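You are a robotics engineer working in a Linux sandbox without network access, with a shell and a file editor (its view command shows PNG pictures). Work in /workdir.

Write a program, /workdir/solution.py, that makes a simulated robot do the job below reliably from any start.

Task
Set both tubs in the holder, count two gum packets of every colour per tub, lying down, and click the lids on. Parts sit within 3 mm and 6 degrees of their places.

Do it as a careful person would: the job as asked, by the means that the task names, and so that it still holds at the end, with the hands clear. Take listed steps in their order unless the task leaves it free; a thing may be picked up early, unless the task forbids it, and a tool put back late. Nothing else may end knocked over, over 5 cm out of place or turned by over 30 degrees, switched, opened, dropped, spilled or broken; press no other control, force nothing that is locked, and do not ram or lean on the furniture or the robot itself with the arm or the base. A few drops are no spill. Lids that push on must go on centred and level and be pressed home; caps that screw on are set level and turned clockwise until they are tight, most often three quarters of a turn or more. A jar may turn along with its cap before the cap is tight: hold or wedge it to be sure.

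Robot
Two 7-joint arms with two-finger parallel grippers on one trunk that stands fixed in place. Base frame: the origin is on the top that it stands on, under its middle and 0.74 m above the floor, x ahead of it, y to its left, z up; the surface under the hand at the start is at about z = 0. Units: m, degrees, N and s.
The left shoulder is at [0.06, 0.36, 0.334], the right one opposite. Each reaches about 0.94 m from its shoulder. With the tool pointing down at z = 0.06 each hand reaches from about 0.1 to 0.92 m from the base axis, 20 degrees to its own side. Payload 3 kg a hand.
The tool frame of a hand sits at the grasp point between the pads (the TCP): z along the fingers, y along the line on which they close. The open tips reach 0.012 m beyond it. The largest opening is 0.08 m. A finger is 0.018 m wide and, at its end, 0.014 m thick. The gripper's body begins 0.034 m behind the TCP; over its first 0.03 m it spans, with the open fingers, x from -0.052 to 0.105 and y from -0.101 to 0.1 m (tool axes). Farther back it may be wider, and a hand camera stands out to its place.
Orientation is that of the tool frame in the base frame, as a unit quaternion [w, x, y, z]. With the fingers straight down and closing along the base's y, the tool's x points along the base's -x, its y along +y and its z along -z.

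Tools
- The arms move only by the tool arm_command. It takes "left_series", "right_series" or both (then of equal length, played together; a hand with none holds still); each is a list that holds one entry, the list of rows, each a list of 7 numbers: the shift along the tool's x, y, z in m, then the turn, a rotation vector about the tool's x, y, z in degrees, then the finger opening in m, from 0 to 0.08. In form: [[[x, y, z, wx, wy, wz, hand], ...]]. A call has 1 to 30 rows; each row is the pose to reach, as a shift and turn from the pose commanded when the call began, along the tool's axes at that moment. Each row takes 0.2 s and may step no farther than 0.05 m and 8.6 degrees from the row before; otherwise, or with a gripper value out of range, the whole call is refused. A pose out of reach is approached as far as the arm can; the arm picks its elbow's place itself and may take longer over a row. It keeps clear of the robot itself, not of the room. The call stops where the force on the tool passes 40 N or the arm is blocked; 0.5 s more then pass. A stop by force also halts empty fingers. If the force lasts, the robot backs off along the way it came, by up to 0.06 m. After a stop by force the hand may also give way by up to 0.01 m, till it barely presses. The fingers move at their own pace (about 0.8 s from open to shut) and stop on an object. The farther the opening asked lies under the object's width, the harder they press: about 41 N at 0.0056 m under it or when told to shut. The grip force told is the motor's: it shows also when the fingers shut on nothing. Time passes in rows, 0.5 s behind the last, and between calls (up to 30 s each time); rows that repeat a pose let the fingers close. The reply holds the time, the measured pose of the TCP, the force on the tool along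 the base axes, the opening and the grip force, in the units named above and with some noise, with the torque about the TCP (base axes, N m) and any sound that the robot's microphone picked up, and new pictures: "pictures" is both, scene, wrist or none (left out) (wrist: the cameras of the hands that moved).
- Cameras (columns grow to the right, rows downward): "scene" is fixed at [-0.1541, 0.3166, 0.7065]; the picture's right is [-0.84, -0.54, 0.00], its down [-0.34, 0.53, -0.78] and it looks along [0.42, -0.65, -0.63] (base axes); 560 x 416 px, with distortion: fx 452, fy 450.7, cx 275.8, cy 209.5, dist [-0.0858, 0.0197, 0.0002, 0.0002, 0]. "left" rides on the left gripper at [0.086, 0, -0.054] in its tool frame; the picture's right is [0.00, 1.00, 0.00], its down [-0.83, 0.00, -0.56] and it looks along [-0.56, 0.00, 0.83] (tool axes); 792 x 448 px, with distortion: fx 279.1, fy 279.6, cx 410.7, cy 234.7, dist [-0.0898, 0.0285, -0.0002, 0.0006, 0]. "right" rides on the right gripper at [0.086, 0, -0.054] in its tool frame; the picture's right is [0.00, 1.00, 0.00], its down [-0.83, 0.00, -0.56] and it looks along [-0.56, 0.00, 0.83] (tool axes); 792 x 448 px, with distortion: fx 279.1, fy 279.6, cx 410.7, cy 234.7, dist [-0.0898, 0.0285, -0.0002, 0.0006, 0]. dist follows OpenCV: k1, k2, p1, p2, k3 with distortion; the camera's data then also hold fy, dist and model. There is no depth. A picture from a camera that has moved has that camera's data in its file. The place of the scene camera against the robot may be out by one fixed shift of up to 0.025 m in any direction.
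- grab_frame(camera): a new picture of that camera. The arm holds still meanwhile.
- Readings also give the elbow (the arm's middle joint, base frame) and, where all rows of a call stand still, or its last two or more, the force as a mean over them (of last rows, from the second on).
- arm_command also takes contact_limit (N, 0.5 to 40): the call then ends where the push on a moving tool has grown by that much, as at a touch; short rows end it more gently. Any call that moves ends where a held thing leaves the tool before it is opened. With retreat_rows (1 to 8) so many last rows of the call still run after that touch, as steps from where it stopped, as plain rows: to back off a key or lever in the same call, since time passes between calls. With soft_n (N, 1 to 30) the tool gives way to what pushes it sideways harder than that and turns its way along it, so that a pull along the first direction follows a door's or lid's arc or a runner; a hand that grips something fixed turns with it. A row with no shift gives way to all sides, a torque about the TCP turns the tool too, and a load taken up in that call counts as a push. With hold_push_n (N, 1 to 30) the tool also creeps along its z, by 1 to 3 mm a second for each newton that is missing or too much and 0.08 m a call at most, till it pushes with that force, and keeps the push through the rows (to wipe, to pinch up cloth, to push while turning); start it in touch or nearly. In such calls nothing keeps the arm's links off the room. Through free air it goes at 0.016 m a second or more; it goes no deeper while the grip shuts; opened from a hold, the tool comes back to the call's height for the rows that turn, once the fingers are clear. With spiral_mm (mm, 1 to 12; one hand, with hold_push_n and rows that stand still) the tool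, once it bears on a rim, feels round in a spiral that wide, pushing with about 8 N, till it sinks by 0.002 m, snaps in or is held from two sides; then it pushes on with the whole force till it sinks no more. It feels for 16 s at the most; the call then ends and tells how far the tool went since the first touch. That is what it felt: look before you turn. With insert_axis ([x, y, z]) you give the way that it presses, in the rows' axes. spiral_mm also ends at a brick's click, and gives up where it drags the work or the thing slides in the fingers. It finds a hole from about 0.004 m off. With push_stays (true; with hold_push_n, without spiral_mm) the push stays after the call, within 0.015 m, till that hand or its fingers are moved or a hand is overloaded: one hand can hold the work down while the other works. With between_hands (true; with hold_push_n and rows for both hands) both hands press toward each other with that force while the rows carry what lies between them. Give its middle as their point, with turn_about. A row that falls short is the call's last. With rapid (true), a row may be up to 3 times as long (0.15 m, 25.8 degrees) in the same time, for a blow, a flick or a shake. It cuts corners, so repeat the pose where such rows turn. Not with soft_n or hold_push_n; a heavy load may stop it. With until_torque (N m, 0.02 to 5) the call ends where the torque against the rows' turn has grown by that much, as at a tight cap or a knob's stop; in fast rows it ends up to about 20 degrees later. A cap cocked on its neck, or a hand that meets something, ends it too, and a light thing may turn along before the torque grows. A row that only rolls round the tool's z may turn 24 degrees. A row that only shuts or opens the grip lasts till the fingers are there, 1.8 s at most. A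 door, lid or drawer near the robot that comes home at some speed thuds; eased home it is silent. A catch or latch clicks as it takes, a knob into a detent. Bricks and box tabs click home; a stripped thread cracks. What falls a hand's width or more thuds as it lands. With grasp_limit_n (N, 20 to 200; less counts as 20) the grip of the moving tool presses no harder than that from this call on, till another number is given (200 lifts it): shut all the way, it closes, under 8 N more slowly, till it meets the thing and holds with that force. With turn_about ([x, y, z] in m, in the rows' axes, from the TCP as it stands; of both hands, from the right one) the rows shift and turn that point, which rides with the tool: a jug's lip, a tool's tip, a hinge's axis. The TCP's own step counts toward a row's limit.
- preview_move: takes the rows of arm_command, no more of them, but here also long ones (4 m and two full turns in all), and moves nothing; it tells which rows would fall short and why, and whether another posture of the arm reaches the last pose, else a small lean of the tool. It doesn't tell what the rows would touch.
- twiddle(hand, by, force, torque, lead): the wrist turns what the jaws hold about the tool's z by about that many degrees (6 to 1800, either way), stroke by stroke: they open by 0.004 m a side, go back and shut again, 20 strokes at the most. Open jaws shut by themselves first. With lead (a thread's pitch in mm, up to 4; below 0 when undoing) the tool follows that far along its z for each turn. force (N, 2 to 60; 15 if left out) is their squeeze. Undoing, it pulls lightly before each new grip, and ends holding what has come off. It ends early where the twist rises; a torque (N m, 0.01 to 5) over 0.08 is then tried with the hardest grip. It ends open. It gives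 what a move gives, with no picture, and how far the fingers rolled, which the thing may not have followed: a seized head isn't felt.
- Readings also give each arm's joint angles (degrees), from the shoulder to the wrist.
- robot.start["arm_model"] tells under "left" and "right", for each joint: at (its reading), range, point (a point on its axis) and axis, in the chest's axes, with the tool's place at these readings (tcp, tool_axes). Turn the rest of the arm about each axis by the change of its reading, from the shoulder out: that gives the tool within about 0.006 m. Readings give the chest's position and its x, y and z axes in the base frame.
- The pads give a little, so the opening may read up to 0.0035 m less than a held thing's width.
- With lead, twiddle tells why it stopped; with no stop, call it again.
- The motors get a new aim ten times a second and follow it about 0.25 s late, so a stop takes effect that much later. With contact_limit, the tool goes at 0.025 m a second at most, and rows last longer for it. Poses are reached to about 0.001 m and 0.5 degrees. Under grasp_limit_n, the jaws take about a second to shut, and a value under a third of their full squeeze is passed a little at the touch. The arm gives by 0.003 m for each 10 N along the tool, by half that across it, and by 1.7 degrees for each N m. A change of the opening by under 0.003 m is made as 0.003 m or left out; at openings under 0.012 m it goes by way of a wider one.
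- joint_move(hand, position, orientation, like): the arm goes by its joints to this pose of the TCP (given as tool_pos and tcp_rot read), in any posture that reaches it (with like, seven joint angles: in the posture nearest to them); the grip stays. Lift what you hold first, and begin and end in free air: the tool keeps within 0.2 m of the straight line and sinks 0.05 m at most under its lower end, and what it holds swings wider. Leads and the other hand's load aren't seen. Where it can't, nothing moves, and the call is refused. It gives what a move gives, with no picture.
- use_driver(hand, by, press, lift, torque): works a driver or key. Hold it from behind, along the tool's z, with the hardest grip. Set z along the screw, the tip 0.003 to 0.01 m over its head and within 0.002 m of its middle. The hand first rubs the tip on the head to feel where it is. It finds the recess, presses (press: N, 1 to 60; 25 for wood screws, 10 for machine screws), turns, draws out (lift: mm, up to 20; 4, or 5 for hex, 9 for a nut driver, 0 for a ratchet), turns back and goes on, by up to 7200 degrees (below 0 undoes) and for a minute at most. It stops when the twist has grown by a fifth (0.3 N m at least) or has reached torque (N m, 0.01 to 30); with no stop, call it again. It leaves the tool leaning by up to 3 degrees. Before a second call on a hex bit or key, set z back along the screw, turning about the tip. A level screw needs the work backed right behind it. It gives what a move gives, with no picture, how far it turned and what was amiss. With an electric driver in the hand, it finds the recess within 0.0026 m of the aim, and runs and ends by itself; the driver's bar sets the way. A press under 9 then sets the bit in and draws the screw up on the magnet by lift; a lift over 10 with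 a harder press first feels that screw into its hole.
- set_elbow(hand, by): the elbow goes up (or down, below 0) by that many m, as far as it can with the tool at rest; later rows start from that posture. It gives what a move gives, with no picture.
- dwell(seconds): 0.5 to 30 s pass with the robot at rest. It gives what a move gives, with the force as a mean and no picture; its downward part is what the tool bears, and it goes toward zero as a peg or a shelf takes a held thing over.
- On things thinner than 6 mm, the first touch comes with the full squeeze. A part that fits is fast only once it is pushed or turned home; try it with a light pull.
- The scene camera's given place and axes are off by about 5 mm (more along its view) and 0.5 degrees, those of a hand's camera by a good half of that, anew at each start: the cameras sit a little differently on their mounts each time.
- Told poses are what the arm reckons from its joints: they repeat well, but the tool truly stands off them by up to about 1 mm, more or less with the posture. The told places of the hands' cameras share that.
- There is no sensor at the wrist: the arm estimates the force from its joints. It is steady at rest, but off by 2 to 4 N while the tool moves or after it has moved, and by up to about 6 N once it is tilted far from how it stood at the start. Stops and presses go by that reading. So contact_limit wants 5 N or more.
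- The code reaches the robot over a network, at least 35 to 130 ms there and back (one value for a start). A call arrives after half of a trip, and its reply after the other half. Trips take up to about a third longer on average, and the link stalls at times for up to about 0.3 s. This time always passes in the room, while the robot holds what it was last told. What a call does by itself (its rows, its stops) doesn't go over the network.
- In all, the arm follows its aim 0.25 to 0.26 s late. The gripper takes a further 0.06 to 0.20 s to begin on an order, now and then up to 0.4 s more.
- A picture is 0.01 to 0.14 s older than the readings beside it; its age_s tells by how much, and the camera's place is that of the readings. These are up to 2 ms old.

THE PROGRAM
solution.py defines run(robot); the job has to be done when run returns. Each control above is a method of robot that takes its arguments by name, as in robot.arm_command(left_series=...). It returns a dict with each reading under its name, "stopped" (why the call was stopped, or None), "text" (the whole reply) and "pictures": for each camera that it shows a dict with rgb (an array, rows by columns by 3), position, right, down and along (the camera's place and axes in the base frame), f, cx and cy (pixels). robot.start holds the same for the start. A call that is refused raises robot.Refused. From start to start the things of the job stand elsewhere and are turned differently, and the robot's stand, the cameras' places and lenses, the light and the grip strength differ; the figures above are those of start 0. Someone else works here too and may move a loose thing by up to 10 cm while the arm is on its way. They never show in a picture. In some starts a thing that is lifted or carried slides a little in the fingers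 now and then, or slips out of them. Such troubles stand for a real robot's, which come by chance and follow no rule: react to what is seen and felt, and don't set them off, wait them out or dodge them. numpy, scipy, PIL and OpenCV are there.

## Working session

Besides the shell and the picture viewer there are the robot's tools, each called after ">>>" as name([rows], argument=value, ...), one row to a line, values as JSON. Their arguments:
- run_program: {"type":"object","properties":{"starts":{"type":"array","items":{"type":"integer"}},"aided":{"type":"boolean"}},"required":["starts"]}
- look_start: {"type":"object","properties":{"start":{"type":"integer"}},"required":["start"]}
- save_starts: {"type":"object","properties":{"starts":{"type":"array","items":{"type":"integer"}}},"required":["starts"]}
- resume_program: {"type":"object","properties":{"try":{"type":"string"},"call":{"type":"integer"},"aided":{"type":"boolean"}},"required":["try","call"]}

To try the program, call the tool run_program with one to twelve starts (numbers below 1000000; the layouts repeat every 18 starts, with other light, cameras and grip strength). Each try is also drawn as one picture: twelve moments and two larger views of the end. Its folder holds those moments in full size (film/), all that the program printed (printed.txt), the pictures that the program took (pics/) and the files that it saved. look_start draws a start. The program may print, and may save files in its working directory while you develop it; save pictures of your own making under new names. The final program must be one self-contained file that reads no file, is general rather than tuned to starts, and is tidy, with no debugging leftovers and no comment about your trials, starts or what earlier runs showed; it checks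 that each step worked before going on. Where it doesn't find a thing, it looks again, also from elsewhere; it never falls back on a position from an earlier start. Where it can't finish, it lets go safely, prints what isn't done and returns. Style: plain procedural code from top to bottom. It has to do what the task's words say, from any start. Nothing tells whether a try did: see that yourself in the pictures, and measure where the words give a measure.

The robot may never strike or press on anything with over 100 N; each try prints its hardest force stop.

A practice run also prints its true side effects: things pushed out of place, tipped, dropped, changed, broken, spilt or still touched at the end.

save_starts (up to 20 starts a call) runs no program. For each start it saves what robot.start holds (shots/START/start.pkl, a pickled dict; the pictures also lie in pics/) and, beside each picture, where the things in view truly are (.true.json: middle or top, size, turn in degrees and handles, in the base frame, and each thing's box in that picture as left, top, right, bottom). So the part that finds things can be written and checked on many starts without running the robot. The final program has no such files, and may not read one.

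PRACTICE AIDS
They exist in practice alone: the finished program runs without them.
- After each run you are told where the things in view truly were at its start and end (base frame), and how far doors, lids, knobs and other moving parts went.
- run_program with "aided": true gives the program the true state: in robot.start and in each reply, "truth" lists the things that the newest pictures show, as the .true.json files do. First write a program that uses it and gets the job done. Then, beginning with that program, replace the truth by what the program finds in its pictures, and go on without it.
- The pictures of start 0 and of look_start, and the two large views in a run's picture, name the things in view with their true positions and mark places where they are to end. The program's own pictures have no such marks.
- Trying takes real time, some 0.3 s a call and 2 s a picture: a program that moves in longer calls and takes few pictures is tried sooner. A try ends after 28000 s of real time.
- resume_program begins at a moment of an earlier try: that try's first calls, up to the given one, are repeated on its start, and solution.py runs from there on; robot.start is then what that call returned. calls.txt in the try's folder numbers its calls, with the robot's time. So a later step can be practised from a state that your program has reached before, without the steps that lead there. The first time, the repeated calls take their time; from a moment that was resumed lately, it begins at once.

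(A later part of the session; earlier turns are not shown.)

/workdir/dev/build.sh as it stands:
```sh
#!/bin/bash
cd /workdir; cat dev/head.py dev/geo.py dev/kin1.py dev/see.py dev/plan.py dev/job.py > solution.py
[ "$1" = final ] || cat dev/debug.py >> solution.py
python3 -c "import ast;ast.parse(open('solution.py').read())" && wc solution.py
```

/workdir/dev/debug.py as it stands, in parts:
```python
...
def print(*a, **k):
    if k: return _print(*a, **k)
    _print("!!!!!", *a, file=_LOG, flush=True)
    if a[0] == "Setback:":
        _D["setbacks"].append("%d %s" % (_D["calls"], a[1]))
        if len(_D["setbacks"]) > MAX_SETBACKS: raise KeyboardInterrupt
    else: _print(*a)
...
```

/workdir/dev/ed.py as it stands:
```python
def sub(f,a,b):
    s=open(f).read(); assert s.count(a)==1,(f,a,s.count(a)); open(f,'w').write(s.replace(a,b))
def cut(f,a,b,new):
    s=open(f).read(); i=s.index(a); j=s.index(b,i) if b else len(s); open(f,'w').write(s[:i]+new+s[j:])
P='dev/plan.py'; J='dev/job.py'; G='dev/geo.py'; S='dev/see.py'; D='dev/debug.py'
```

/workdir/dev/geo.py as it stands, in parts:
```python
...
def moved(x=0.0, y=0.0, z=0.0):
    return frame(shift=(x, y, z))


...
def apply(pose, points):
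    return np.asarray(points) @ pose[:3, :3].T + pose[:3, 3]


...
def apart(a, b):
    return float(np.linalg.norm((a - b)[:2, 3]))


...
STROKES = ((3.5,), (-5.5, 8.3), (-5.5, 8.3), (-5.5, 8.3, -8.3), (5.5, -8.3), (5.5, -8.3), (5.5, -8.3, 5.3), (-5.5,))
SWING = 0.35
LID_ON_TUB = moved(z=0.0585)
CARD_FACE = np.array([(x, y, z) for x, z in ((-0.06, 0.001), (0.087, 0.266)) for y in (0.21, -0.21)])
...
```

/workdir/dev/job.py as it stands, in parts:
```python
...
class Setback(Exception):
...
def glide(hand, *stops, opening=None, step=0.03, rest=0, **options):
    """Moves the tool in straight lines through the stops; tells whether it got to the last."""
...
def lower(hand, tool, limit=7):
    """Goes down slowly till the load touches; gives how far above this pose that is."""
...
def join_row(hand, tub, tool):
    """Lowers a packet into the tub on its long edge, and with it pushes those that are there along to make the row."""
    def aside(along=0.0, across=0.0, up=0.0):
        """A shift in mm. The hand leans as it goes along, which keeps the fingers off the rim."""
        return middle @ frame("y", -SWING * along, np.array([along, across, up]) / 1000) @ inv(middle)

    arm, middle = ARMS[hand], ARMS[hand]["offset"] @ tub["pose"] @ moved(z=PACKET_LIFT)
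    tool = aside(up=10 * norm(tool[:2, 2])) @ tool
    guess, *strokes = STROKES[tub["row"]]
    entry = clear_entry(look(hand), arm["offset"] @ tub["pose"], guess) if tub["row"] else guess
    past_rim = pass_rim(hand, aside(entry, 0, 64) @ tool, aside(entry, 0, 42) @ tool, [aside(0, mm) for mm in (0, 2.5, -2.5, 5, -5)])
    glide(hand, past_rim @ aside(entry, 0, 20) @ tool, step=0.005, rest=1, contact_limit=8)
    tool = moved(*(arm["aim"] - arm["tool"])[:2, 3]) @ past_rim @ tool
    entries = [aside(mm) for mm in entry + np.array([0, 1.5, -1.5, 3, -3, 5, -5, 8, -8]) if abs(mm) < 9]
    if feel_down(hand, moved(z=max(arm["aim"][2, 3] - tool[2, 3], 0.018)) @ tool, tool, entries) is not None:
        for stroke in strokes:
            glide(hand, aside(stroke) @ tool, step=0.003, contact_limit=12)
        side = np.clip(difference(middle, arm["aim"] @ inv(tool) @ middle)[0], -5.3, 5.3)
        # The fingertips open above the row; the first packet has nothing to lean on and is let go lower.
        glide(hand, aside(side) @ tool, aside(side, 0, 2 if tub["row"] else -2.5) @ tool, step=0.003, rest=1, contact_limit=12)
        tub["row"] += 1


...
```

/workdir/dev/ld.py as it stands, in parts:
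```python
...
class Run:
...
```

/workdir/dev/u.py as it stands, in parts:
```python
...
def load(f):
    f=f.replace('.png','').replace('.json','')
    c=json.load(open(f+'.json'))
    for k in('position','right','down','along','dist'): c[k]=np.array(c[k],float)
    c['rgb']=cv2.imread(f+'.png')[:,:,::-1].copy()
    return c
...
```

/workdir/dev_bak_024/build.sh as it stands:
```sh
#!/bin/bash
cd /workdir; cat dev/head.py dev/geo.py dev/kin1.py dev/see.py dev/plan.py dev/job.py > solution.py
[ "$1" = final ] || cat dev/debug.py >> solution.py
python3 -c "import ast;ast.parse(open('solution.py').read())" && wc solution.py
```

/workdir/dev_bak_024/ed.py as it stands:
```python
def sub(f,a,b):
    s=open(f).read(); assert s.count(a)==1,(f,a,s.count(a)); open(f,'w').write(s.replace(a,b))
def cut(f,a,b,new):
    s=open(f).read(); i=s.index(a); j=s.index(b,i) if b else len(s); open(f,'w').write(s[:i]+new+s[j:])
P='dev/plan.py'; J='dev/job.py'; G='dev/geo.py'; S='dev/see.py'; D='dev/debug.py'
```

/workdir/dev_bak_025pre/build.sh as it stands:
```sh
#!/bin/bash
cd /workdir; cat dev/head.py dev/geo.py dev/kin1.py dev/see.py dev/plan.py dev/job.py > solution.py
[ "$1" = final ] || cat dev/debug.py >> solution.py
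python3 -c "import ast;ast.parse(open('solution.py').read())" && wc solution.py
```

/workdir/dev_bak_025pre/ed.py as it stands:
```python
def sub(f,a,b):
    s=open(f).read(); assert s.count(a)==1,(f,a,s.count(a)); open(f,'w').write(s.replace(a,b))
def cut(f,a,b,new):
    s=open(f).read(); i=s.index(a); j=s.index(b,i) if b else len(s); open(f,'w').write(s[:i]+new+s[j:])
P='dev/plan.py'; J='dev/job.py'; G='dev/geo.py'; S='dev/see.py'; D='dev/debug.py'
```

```bash
cd /workdir && cat dev/ld.py; cat dev/exp4.py | head -40; ls runs/00[67]*/ runs/00[67]*/pics | head -60
```

```text
import sys,warnings,time,os; sys.path.insert(0,'/workdir/dev')
from u import load,proj,ray,ortho,survey,truth,shots,show,mont,pickle,glob,json
for f in ('head','geo','kin1','see','plan','job'):
    if os.path.exists(f'/workdir/dev/{f}.py'): exec(compile(open(f'/workdir/dev/{f}.py').read(),f'/workdir/dev/{f}.py','exec'))
np.set_printoptions(precision=3,suppress=True,linewidth=170)
def sviews(i):
    out=[]
    for h,p,pos,q,j in pickle.load(open(glob.glob(f'/workdir/runs/00[45]_start{i}/log.pkl')[0],'rb')):
        T=moved(*pos); T[:3,:3]=Rotation.from_quat([*q[1:],q[0]]).as_matrix(); v=make_view(h,p,T,0.08); v['rgb']=p['rgb']; out.append(v)
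    for h in HANDS: calibrate(h,out)
    return [without_hand(v) for v in out]
def xyy(T): return '(%.4f %.4f %5.1f)'%(T[0,3],T[1,3],np.degrees(np.arctan2(T[1,0],T[0,0]))%180)
def pic(v):
    im=v['rgb'][:,:,::-1].copy(); im[np.isnan(v['tone'][...,0])]//=2; return im
def draw(im,v,T,shape,col=(0,255,0),s=1):
    P=apply(T,shape); h=cv2.convexHull(bearings(v,P).astype(np.float32),returnPoints=False)[:,0]
    Q=np.concatenate([np.linspace(P[i],P[j],10) for i,j in zip(h,np.roll(h,-1))])
    cv2.polylines(im,[(((pixels(v,Q)+.5)*s-.5)*8).astype(np.int32)],True,col,1,cv2.LINE_AA,3)
def stream(f):
    with open(f,'rb') as h:
        while True:
            try: yield pickle.load(h)
            except EOFError: return
class Run:
    def __init__(s,name):
        s.dir=glob.glob(f'/workdir/runs/{name}')[0]; s.rec=list(stream(s.dir+'/rec.pkl')); s.meta={m['id']:m for m in stream(s.dir+'/views.pkl')}
        last=s.meta[max(s.meta)]; s.mount,s.table=last['mount'],last['table']
    def view(s,i,mask=True):
        m=s.meta[i]; r=s.rec[i][2]; p=dict(r['pictures'][m['hand']]); p['rgb']=cv2.imdecode(p['rgb'],1)
        UNBENT.clear(); MOUNT.update(s.mount); TABLE_TONE.update(s.table)
        v=make_view(m['hand'],p,m['tool'],m['opening']); v=bare(v) if mask else v
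        v.update(rgb=p['rgb'],truth=r.get('truth'),meta=m,id=i); return v
    def ids(s,*who): return [i for i,m in s.meta.items() if all(w in m['who'] for w in who)]
    def show(s,ids,out='v/a.png',cols=3,scale=0.7,crop=None,things=False):
        ims=[]
        for i in ids:
            v=s.view(i); im=v['rgb'][:,:,::-1].copy()
            if crop: x0,y0,x1,y1=crop
            else: x0,y0,x1,y1=0,0,792,448
            im=cv2.resize(im,None,fx=scale,fy=scale,interpolation=cv2.INTER_CUBIC if scale>1 else cv2.INTER_AREA)
            if things:
                L=v['meta']['load']
                for t in v['meta']['things']+([{'kind':L['kind'],'pose':v['tool']@L['hold']}] if L else []):
                    if t['pose'] is not None and apart(t['pose'],v['tool'])<0.25: draw(im,v,t['pose'],MODELS[t['kind']]['outlines'][0][0],s=scale)
            im=im[int(y0*scale):int(y1*scale),int(x0*scale):int(x1*scale)].copy()
            cv2.putText(im,str(i),(5,15),0,0.5,(0,255,255),1); ims.append(im)
        mont(ims,out,cols)
def tpose(t):
    if 'packet' in t['name']: return frame('z',t['yaw'],(*t['centre'][:2],t['centre'][2]-0.0105))
    return frame('z',t['yaw'],(*t['centre'][:2],t['centre'][2]-0.033))
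def zoom(v,centre,half,s,shapes=(),label=''):
    c=pixels(v,centre).astype(int); im=cv2.resize(v['rgb'][:,:,::-1],None,fx=s,fy=s,interpolation=cv2.INTER_CUBIC)
    for T,shape,col in shapes: draw(im,v,T,shape,col,s)
    im=cv2.copyMakeBorder(im,*[half*s]*4,cv2.BORDER_CONSTANT); c=c.clip(0,(791,447))
    im=im[c[1]*s:(c[1]+2*half)*s,c[0]*s:(c[0]+2*half)*s].copy(); cv2.putText(im,f"{v['id']} {label}",(5,15),0,0.5,(0,255,255),1); return im
import os
def inside(r,py): log('   ',sorted([(round((t['centre'][1]-py)*1000),round((t['centre'][0]-.2705)*1000),round(t['centre'][2]*1000),int(t['yaw']),t['tilt']) for t in r['truth'] if abs(t['centre'][1]-py)<0.045 and abs(t['centre'][0]-.27)<.04]))
def run(robot):
    K=int(os.getcwd().split('start')[-1])//18
    begin(robot)
    for h in('left','right'):
        T=S['aim'][h].copy();T[2,3]=0.38;glide(robot,h,T,0.08)
    jmove(robot,'left',down(0.3,0.7,0.35,50))
    HX,HY=0.2705,-0.0305
    h='right'
    if K==1:
        for y,z in((0.036,0.2),(-0.06,0.15),(0.03,0.15),(0.12,0.15),(0.03,0.25),(-0.07,0.25)):
            jmove(robot,h,down(0.46+0.45*(z-0.1),y,z+0.03,0,pitch=-10)); glide(robot,h,S['aim'][h],0.08,rest=1); shot(robot,h,'card')
    for (x,y,a),py in(((0.473,-0.271,-84+180),HY-0.052),((0.362,0.022,-7),HY+0.052)):
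        jmove(robot,h,down(x,y,0.30,a))
        glide(robot,h,down(x,y,0.052,a),0.08,step=0.03)
        glide(robot,h,S['aim'][h],0.0,grasp_limit_n=20)
        glide(robot,h,down(x,y,0.16,a),0.0)
        jmove(robot,h,down(HX,py,0.16,90))
        glide(robot,h,down(HX,py,0.08,90),0.0,rest=2)
        glide(robot,h,down(HX,py,0.052,90),0.0,contact_limit=8,what='insert')
        glide(robot,h,S['aim'][h],0.08)
        glide(robot,h,down(HX,py,0.2,90),0.08)
    py=HY+0.052
    jmove(robot,h,down(HX,py,0.14,0))
    glide(robot,h,down(HX,py,0.14,0),0.028)
    packs=[(0.331,0.249,1),(0.331,0.203,1),(0.332,0.157,1),(0.253,0.248,1),(0.253,0.202,1),(0.254,0.156,1),(0.330,0.295,1),(0.285,-0.229,-10)]
    A=0.007; zg=(0.034,0.036,0.034,0.032)[K%4]
    seq=[(A,),(-.004,A),(-.004,A),(-.004,A,-A),(.004,-A),(.004,-A),(.004,-A,A),(-.004,)]
    for k,(x,y,a) in enumerate(packs):
        if k==7: jmove(robot,h,down(x,y,0.13,a))
        glide(robot,h,down(x,y,0.13,a),0.028)
        glide(robot,h,down(x,y,zg,a),0.028,step=0.025)
        glide(robot,h,S['aim'][h],0.0)
        glide(robot,h,down(x,y,0.13,a),0.0)
        if k==7: jmove(robot,h,down(HX,py,0.13,0))
        glide(robot,h,down(HX,py+seq[k][0],0.115,0),0.0,rest=2); shot(robot,h,'over')
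        P=lambda dy,dz=0: down(HX,py+dy,0.0475+dz,0)
        r=path(robot,h,[(P(seq[k][0],0.02),0,0.02),(P(seq[k][0]),0,0.007)]+[(P(d),0,0.004) for d in seq[k][1:]]+[(P(seq[k][-1]),0,1)],what='lower')
        r=glide(robot,h,S['aim'][h],0.0115,rest=2); inside(r,py)
runs/006_start5/:
calls.txt
film
film.png
log.txt
pics
printed.txt
shots.pkl
solution.py

runs/006_start5/pics:
000_left.json
000_left.png
000_right.json
000_right.png
000_scene.json
000_scene.png
007_right.json
007_right.png
010_right.json
010_right.png
013_right.json
013_right.png
016_right.json
016_right.png
019_right.json
019_right.png
022_right.json
022_right.png
026_right.json
026_right.png
031_right.json
031_right.png
034_right.json
034_right.png
037_right.json
037_right.png
040_right.json
040_right.png
043_right.json
043_right.png
046_right.json
046_right.png
050_right.json
050_right.png
057_left.json
057_left.png
062_left.json
062_left.png
065_left.json
065_left.png
070_left.json
070_left.png
074_left.json
074_left.png
076_left.json
076_left.png
081_left.json
081_left.png
084_left.json
```

```bash
cd /workdir && ls -d runs/008*; ls runs/008_start23/pics | grep png | head -12 | tr '\n' ' '; python3 - <<'E'
import cv2,glob,numpy as np
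fs=sorted(glob.glob('/workdir/runs/008_start23/pics/*_right.png'))[1:7]
ims=[cv2.imread(f) for f in fs]
cv2.imwrite('/workdir/v/a.png',np.vstack([np.hstack(ims[0:2]),np.hstack(ims[2:4])]))
E
```

```text
runs/008_start23
runs/008_start41
runs/008_start5
runs/008_start59
runs/008_start77
runs/008_start95
000_left.png 000_right.png 000_scene.png 042_right.png 054_right.png 067_right.png 079_right.png 092_right.png 104_right.png 116_right.png 128_right.png 133_right.png 
```

View /workdir/v/a.png

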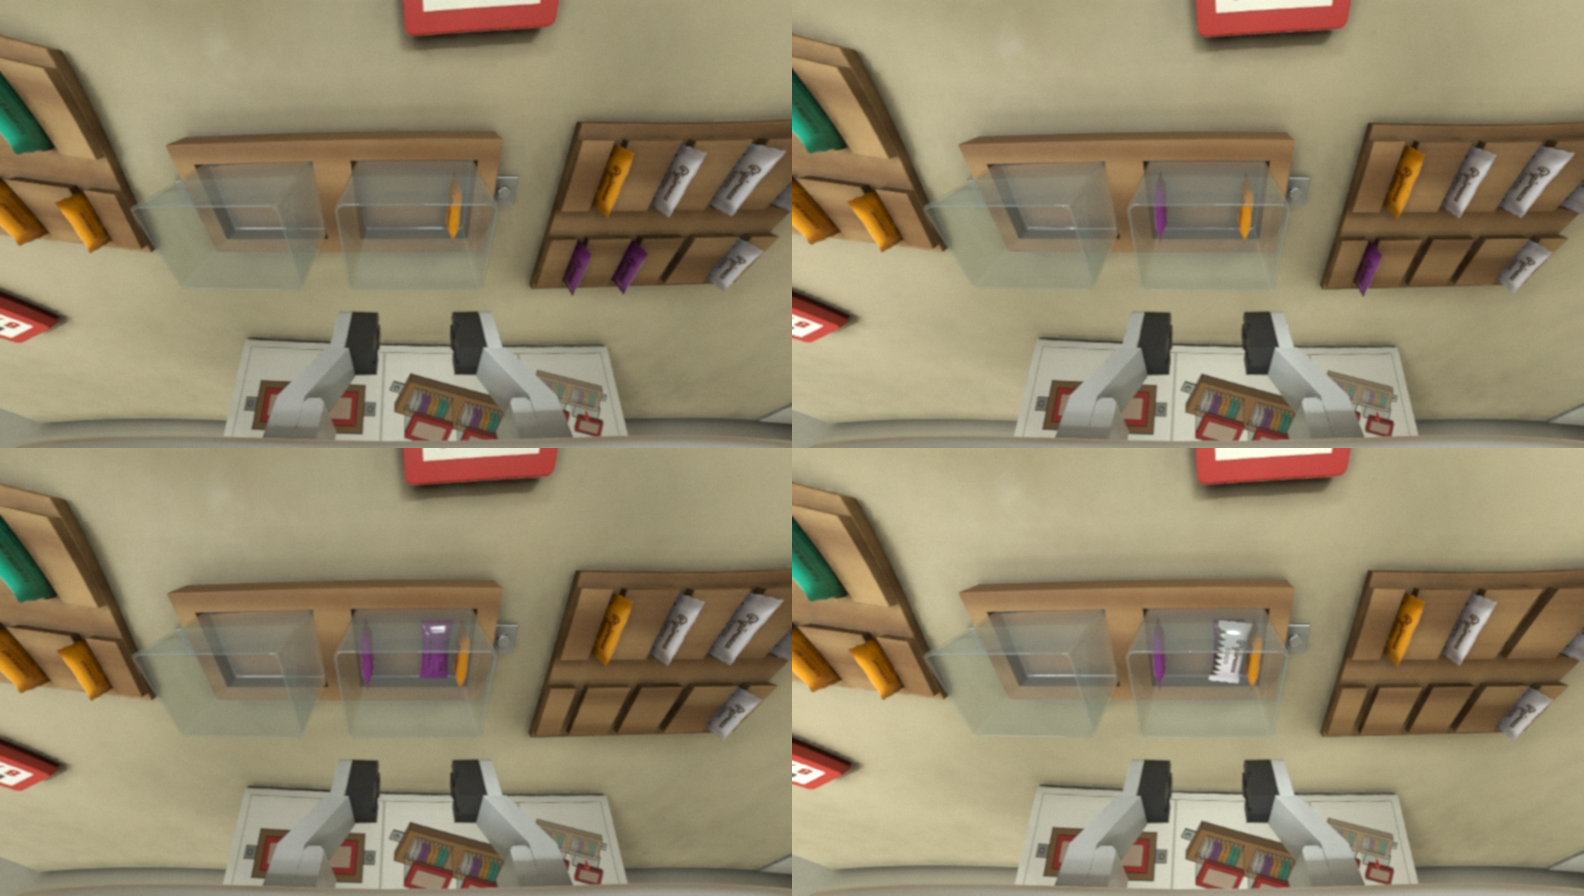

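```bash
cd /workdir && for d in runs/009* runs/010*; do echo $d $(ls $d/pics | grep png | head -11 | tr '\n' ' '); done; python3 - <<'E'
import cv2,glob,numpy as np
for d in sorted(glob.glob('/workdir/runs/0[01][90]_start23')):
    fs=sorted(glob.glob(d+'/pics/*_right.png'))[1:7]
    ims=[cv2.imread(f) for f in fs]
    cv2.imwrite('/workdir/v/a.png',np.vstack([np.hstack(ims[0:2]),np.hstack(ims[2:4])])); print(fs); break
E
```

```text
runs/009_start23 000_left.png 000_right.png 000_scene.png 007_right.png 010_right.png 014_right.png 017_right.png 020_right.png 024_right.png 057_right.png 062_right.png
runs/009_start41 000_left.png 000_right.png 000_scene.png 038_right.png 043_right.png 051_right.png 055_right.png 063_right.png 068_right.png 075_right.png 080_right.png
runs/009_start5 000_left.png 000_right.png 000_scene.png 037_right.png 042_right.png 050_right.png 054_right.png 062_right.png 067_right.png 074_right.png 079_right.png
runs/010_start23 000_left.png 000_right.png 000_scene.png
runs/010_start41 000_left.png 000_right.png 000_scene.png
runs/010_start5 000_left.png 000_right.png 000_scene.png
['/workdir/runs/009_start23/pics/007_right.png', '/workdir/runs/009_start23/pics/010_right.png', '/workdir/runs/009_start23/pics/014_right.png', '/workdir/runs/009_start23/pics/017_right.png', '/workdir/runs/009_start23/pics/020_right.png', '/workdir/runs/009_start23/pics/024_right.png']
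```

View /workdir/v/a.png

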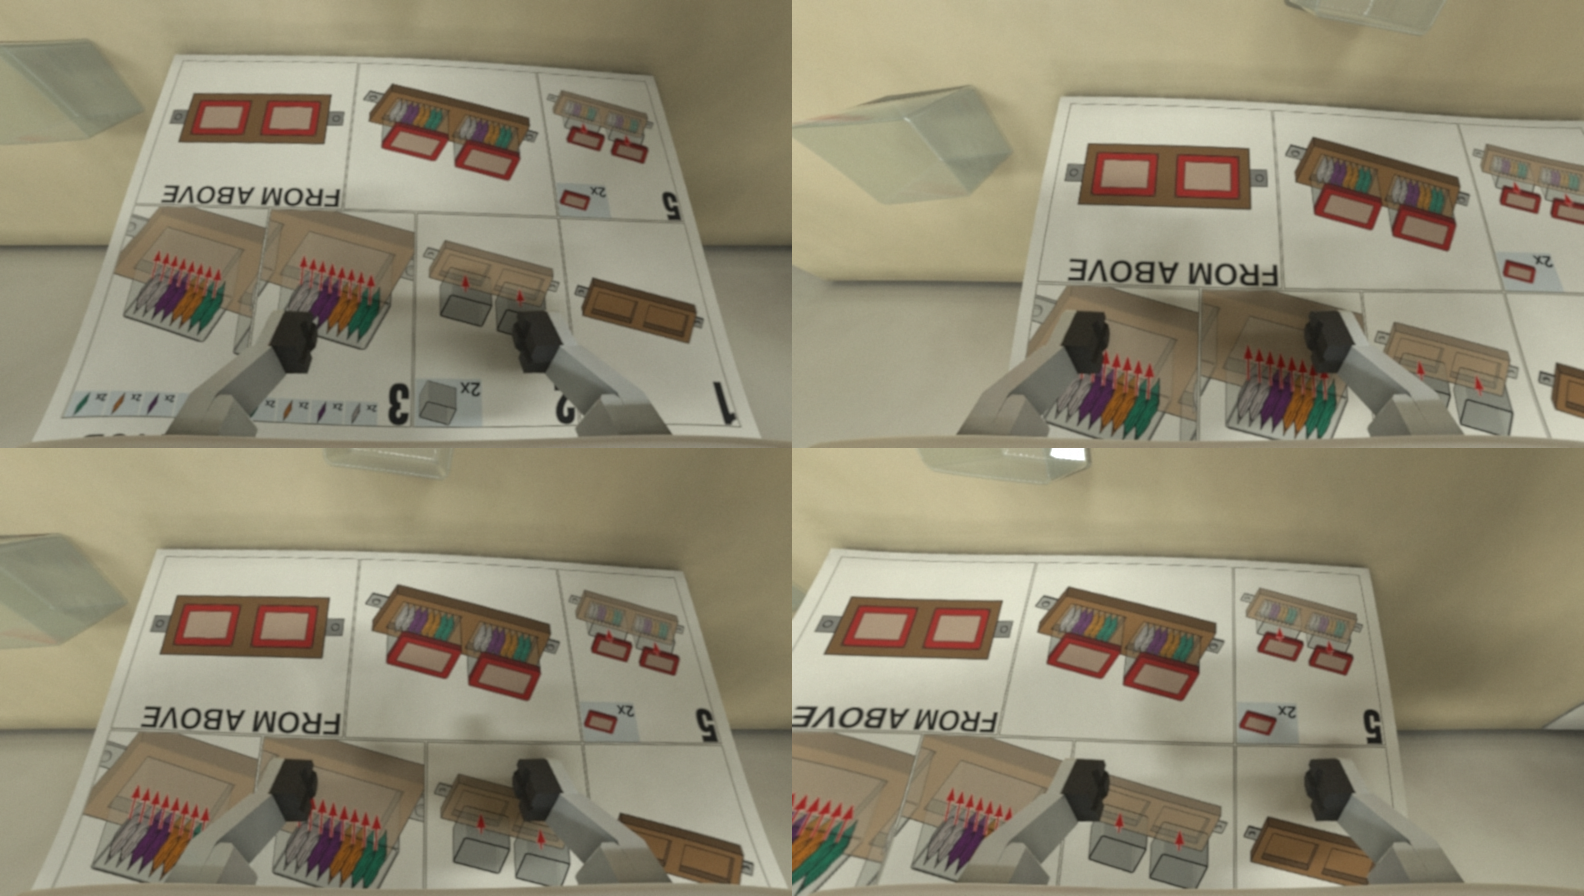

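```bash
cd /workdir && cat > dev/t58.py <<'E'
exec(open('/workdir/dev/ld.py').read())
def T_of(r,h):
    w,*v=r[h+'_tcp_rot']; T=moved(*r[h+'_tool_pos']); T[:3,:3]=Rotation.from_quat([*v,w]).as_matrix(); return T
rows=[]
for d in sorted(sum((glob.glob('/workdir/runs/%s*'%p) for p in sys.argv[1:]),[])):
    try: R=Run(d.split('/')[-1])
    except Exception as e: continue
    for i,m in R.meta.items():
        if m['who'][1]=='add_packet' and not m['load'] or (m['who'][0]=='add_packet' and not m['load']):
            tubs=[t for t in m['things'] if t['kind']=='tub' and t['pose'] is not None and apart(t['pose'],m['tool'])<0.03]
            if not tubs: continue
            n=len(tubs[0]['packets'])
            tr=R.rec[i][2].get('truth') or []
            tt=[t for t in tr if t['name'].endswith('tub') and norm(np.array(t['centre'][:2])-tubs[0]['pose'][:2,3])<0.02]
            I=inv(tubs[0]['pose'])
            P=[(apply(I,t['centre'])*1000,t['tilt']) for t in tr if 'packet' in t['name']]; P=sorted([(p[0][0],p[0][2],p[1]) for p in P if abs(p[0][0])<40 and abs(p[0][1])<30])
            if len(P)!=n: continue
            h=m['hand']; T=I@T_of(R.rec[i-2][2],h); tip=apply(T,(0,0,0.016))*1000
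            rows.append(dict(run=d[-12:],i=i,h=h,n=n,x=tip[0],z=T[2,3]*1000,lean=np.degrees(np.arcsin(T[0,2])),pitch=np.degrees(np.arcsin(T[1,2])),ydir=round(T[0,1]),P=P,op=R.rec[i-3][2][h+'_opening'],F=R.rec[i-3][2][h+'_ft_force'],F2=R.rec[i-2][2][h+'_ft_force']))
pickle.dump(rows,open('/workdir/v/rel.pkl','wb')); print(len(rows))
E
OMP_NUM_THREADS=1 python3 dev/t58.py 016 017 018 019 020 023 024 025
cat > dev/t59.py <<'E'
import pickle,numpy as np,sys
rows=pickle.load(open('/workdir/v/rel.pkl','rb'))
prev={}
for n in (1,2,3,4,5,6,7,8):
    for b in sorted({r['run'][:3] for r in rows}):
        out=[]
        for k,r in enumerate(rows):
            if r['n']!=n or r['run'][:3]!=b: continue
            if n>1 and (rows[k-1]['n']!=n-1 or any(abs(p[2]-90)>20 or p[1]>20 for p in rows[k-1]['P'])): continue
            bad=[p for p in r['P'] if abs(p[2]-90)>20 or p[1]>20]
            p=bad[0] if bad else min(r['P'],key=lambda p:abs(p[0]-r['x']))
            out.append((r['x'],r['z'],r['lean'],p[0]-r['x'],bool(bad)))
        if out and n in (1,2,4) or any(o[4] for o in out):
            a=np.array(out,float); print(n,b,'x%.1f z%.1f lean%.1f'%tuple(np.median(a[:,:3],0)),' '.join('%.0f%s'%(o[3],'!' if o[4] else '') for o in sorted(out,key=lambda o:o[3])))
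E
python3 dev/t59.py
```

```text
527
1 016 x6.2 z45.5 lean-0.0 -11! -1 -1 -1 -0 -0 -0 -0 0 0 0 0 1 1 1 1 2 2 2 3 3 14!
1 018 x5.2 z38.2 lean1.8 -0 -0 -0 -0 0 0 0 0 0 0 0 0 0 1 1 1 1 2 2 2 3 3 3 3
1 020 x5.2 z41.3 lean1.9 -1 0 1 1 1 1 1 1 2 2 2 3 12! 16!
1 023 x4.7 z42.7 lean1.8 -0 -0 0 0 0 0 0 0 1 1 1 1 2 2 2 2 3 3 6 8 12! 12! 15! 21!
1 024 x3.4 z37.4 lean1.2 -11! -1 -0 -0 -0 0 0 0 0 0 1 1 1 1 1 1 1 1 2 4
1 025 x3.2 z37.1 lean1.1 -0 0 0 0 0 0 0 0 0 1 1 1 1 1 1 2 3 3 4 4 4 4
2 016 x6.3 z46.0 lean-0.0 -1 -1 -1 -0 -0 -0 0 0 0 0 1 1 1 1 1 1 1 1 2 2
2 018 x5.6 z37.3 lean1.8 -1 -0 -0 -0 -0 -0 0 0 0 0 0 1 1 1 1 1 1 1 1 2 2 3 3 5
2 020 x5.3 z41.8 lean1.8 -3 -1 -0 0 0 1 1 2
2 023 x4.8 z42.8 lean1.7 -0 -0 -0 -0 0 1 1 1 1 1 1 1 1 1 1 1 2 2 2 4
2 024 x5.0 z41.8 lean1.8 -10! -0 -0 1 1 1 1 1 1 1 1 1 1 1 1 1 2 2 3
2 025 x4.8 z41.6 lean1.8 -5 -0 -0 -0 -0 0 0 0 1 1 1 1 1 1 1 2 2 3 3 3 4 4
3 016 x6.2 z45.6 lean-0.0 -19! -1 -1 -1 -1 -1 -0 -0 -0 -0 -0 -0 -0 0 0 0 1 1 1 2
4 016 x-6.2 z45.6 lean-0.1 -2 -1 -1 -0 0 0 0
4 018 x-5.1 z38.0 lean-1.7 -1 -1 -1 -1 -1 -0 0 0 1
4 020 x-5.1 z41.5 lean-1.7 -2 -2 -2 -1 -1
4 023 x-5.0 z42.3 lean-1.8 -3 -2 -2 -1 -1 -1 -1
4 024 x-4.8 z41.5 lean-1.8 -3 -3 -2 -1 -1 1
4 025 x-5.0 z42.7 lean-1.7 -18! -3 -2 -2 -2 -2 -2 0
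8 018 x-4.3 z38.4 lean-1.9 -2! -1 -1 -0 1 1
8 020 x-1.0 z49.8 lean-0.1 1!
```

```bash
cd /workdir && python3 - <<'E'
exec(open('dev/ed.py').read())
sub(G,'''SWING = 0.35
''','''# How much higher (mm) each is let go: low where it has nothing to lean on, high where the fingertips open over the row.
RELEASES = (-3, 0, 0, -2.5, 0, 0, 2, 2)
SWING = 0.35
''')
sub(J,'''        # The fingertips open above the row; the first packet has nothing to lean on and is let go lower.
        glide(hand, aside(side) @ tool, aside(side, 0, 2 if tub["row"] else -2.5) @ tool, step=0.003, rest=1, contact_limit=12)
''','''        glide(hand, aside(side) @ tool, aside(side, 0, RELEASES[tub["row"]]) @ tool, step=0.003, rest=1, contact_limit=12)
''')
E
dev/build.sh
```

```text
 1902 12413 96457 solution.py
```

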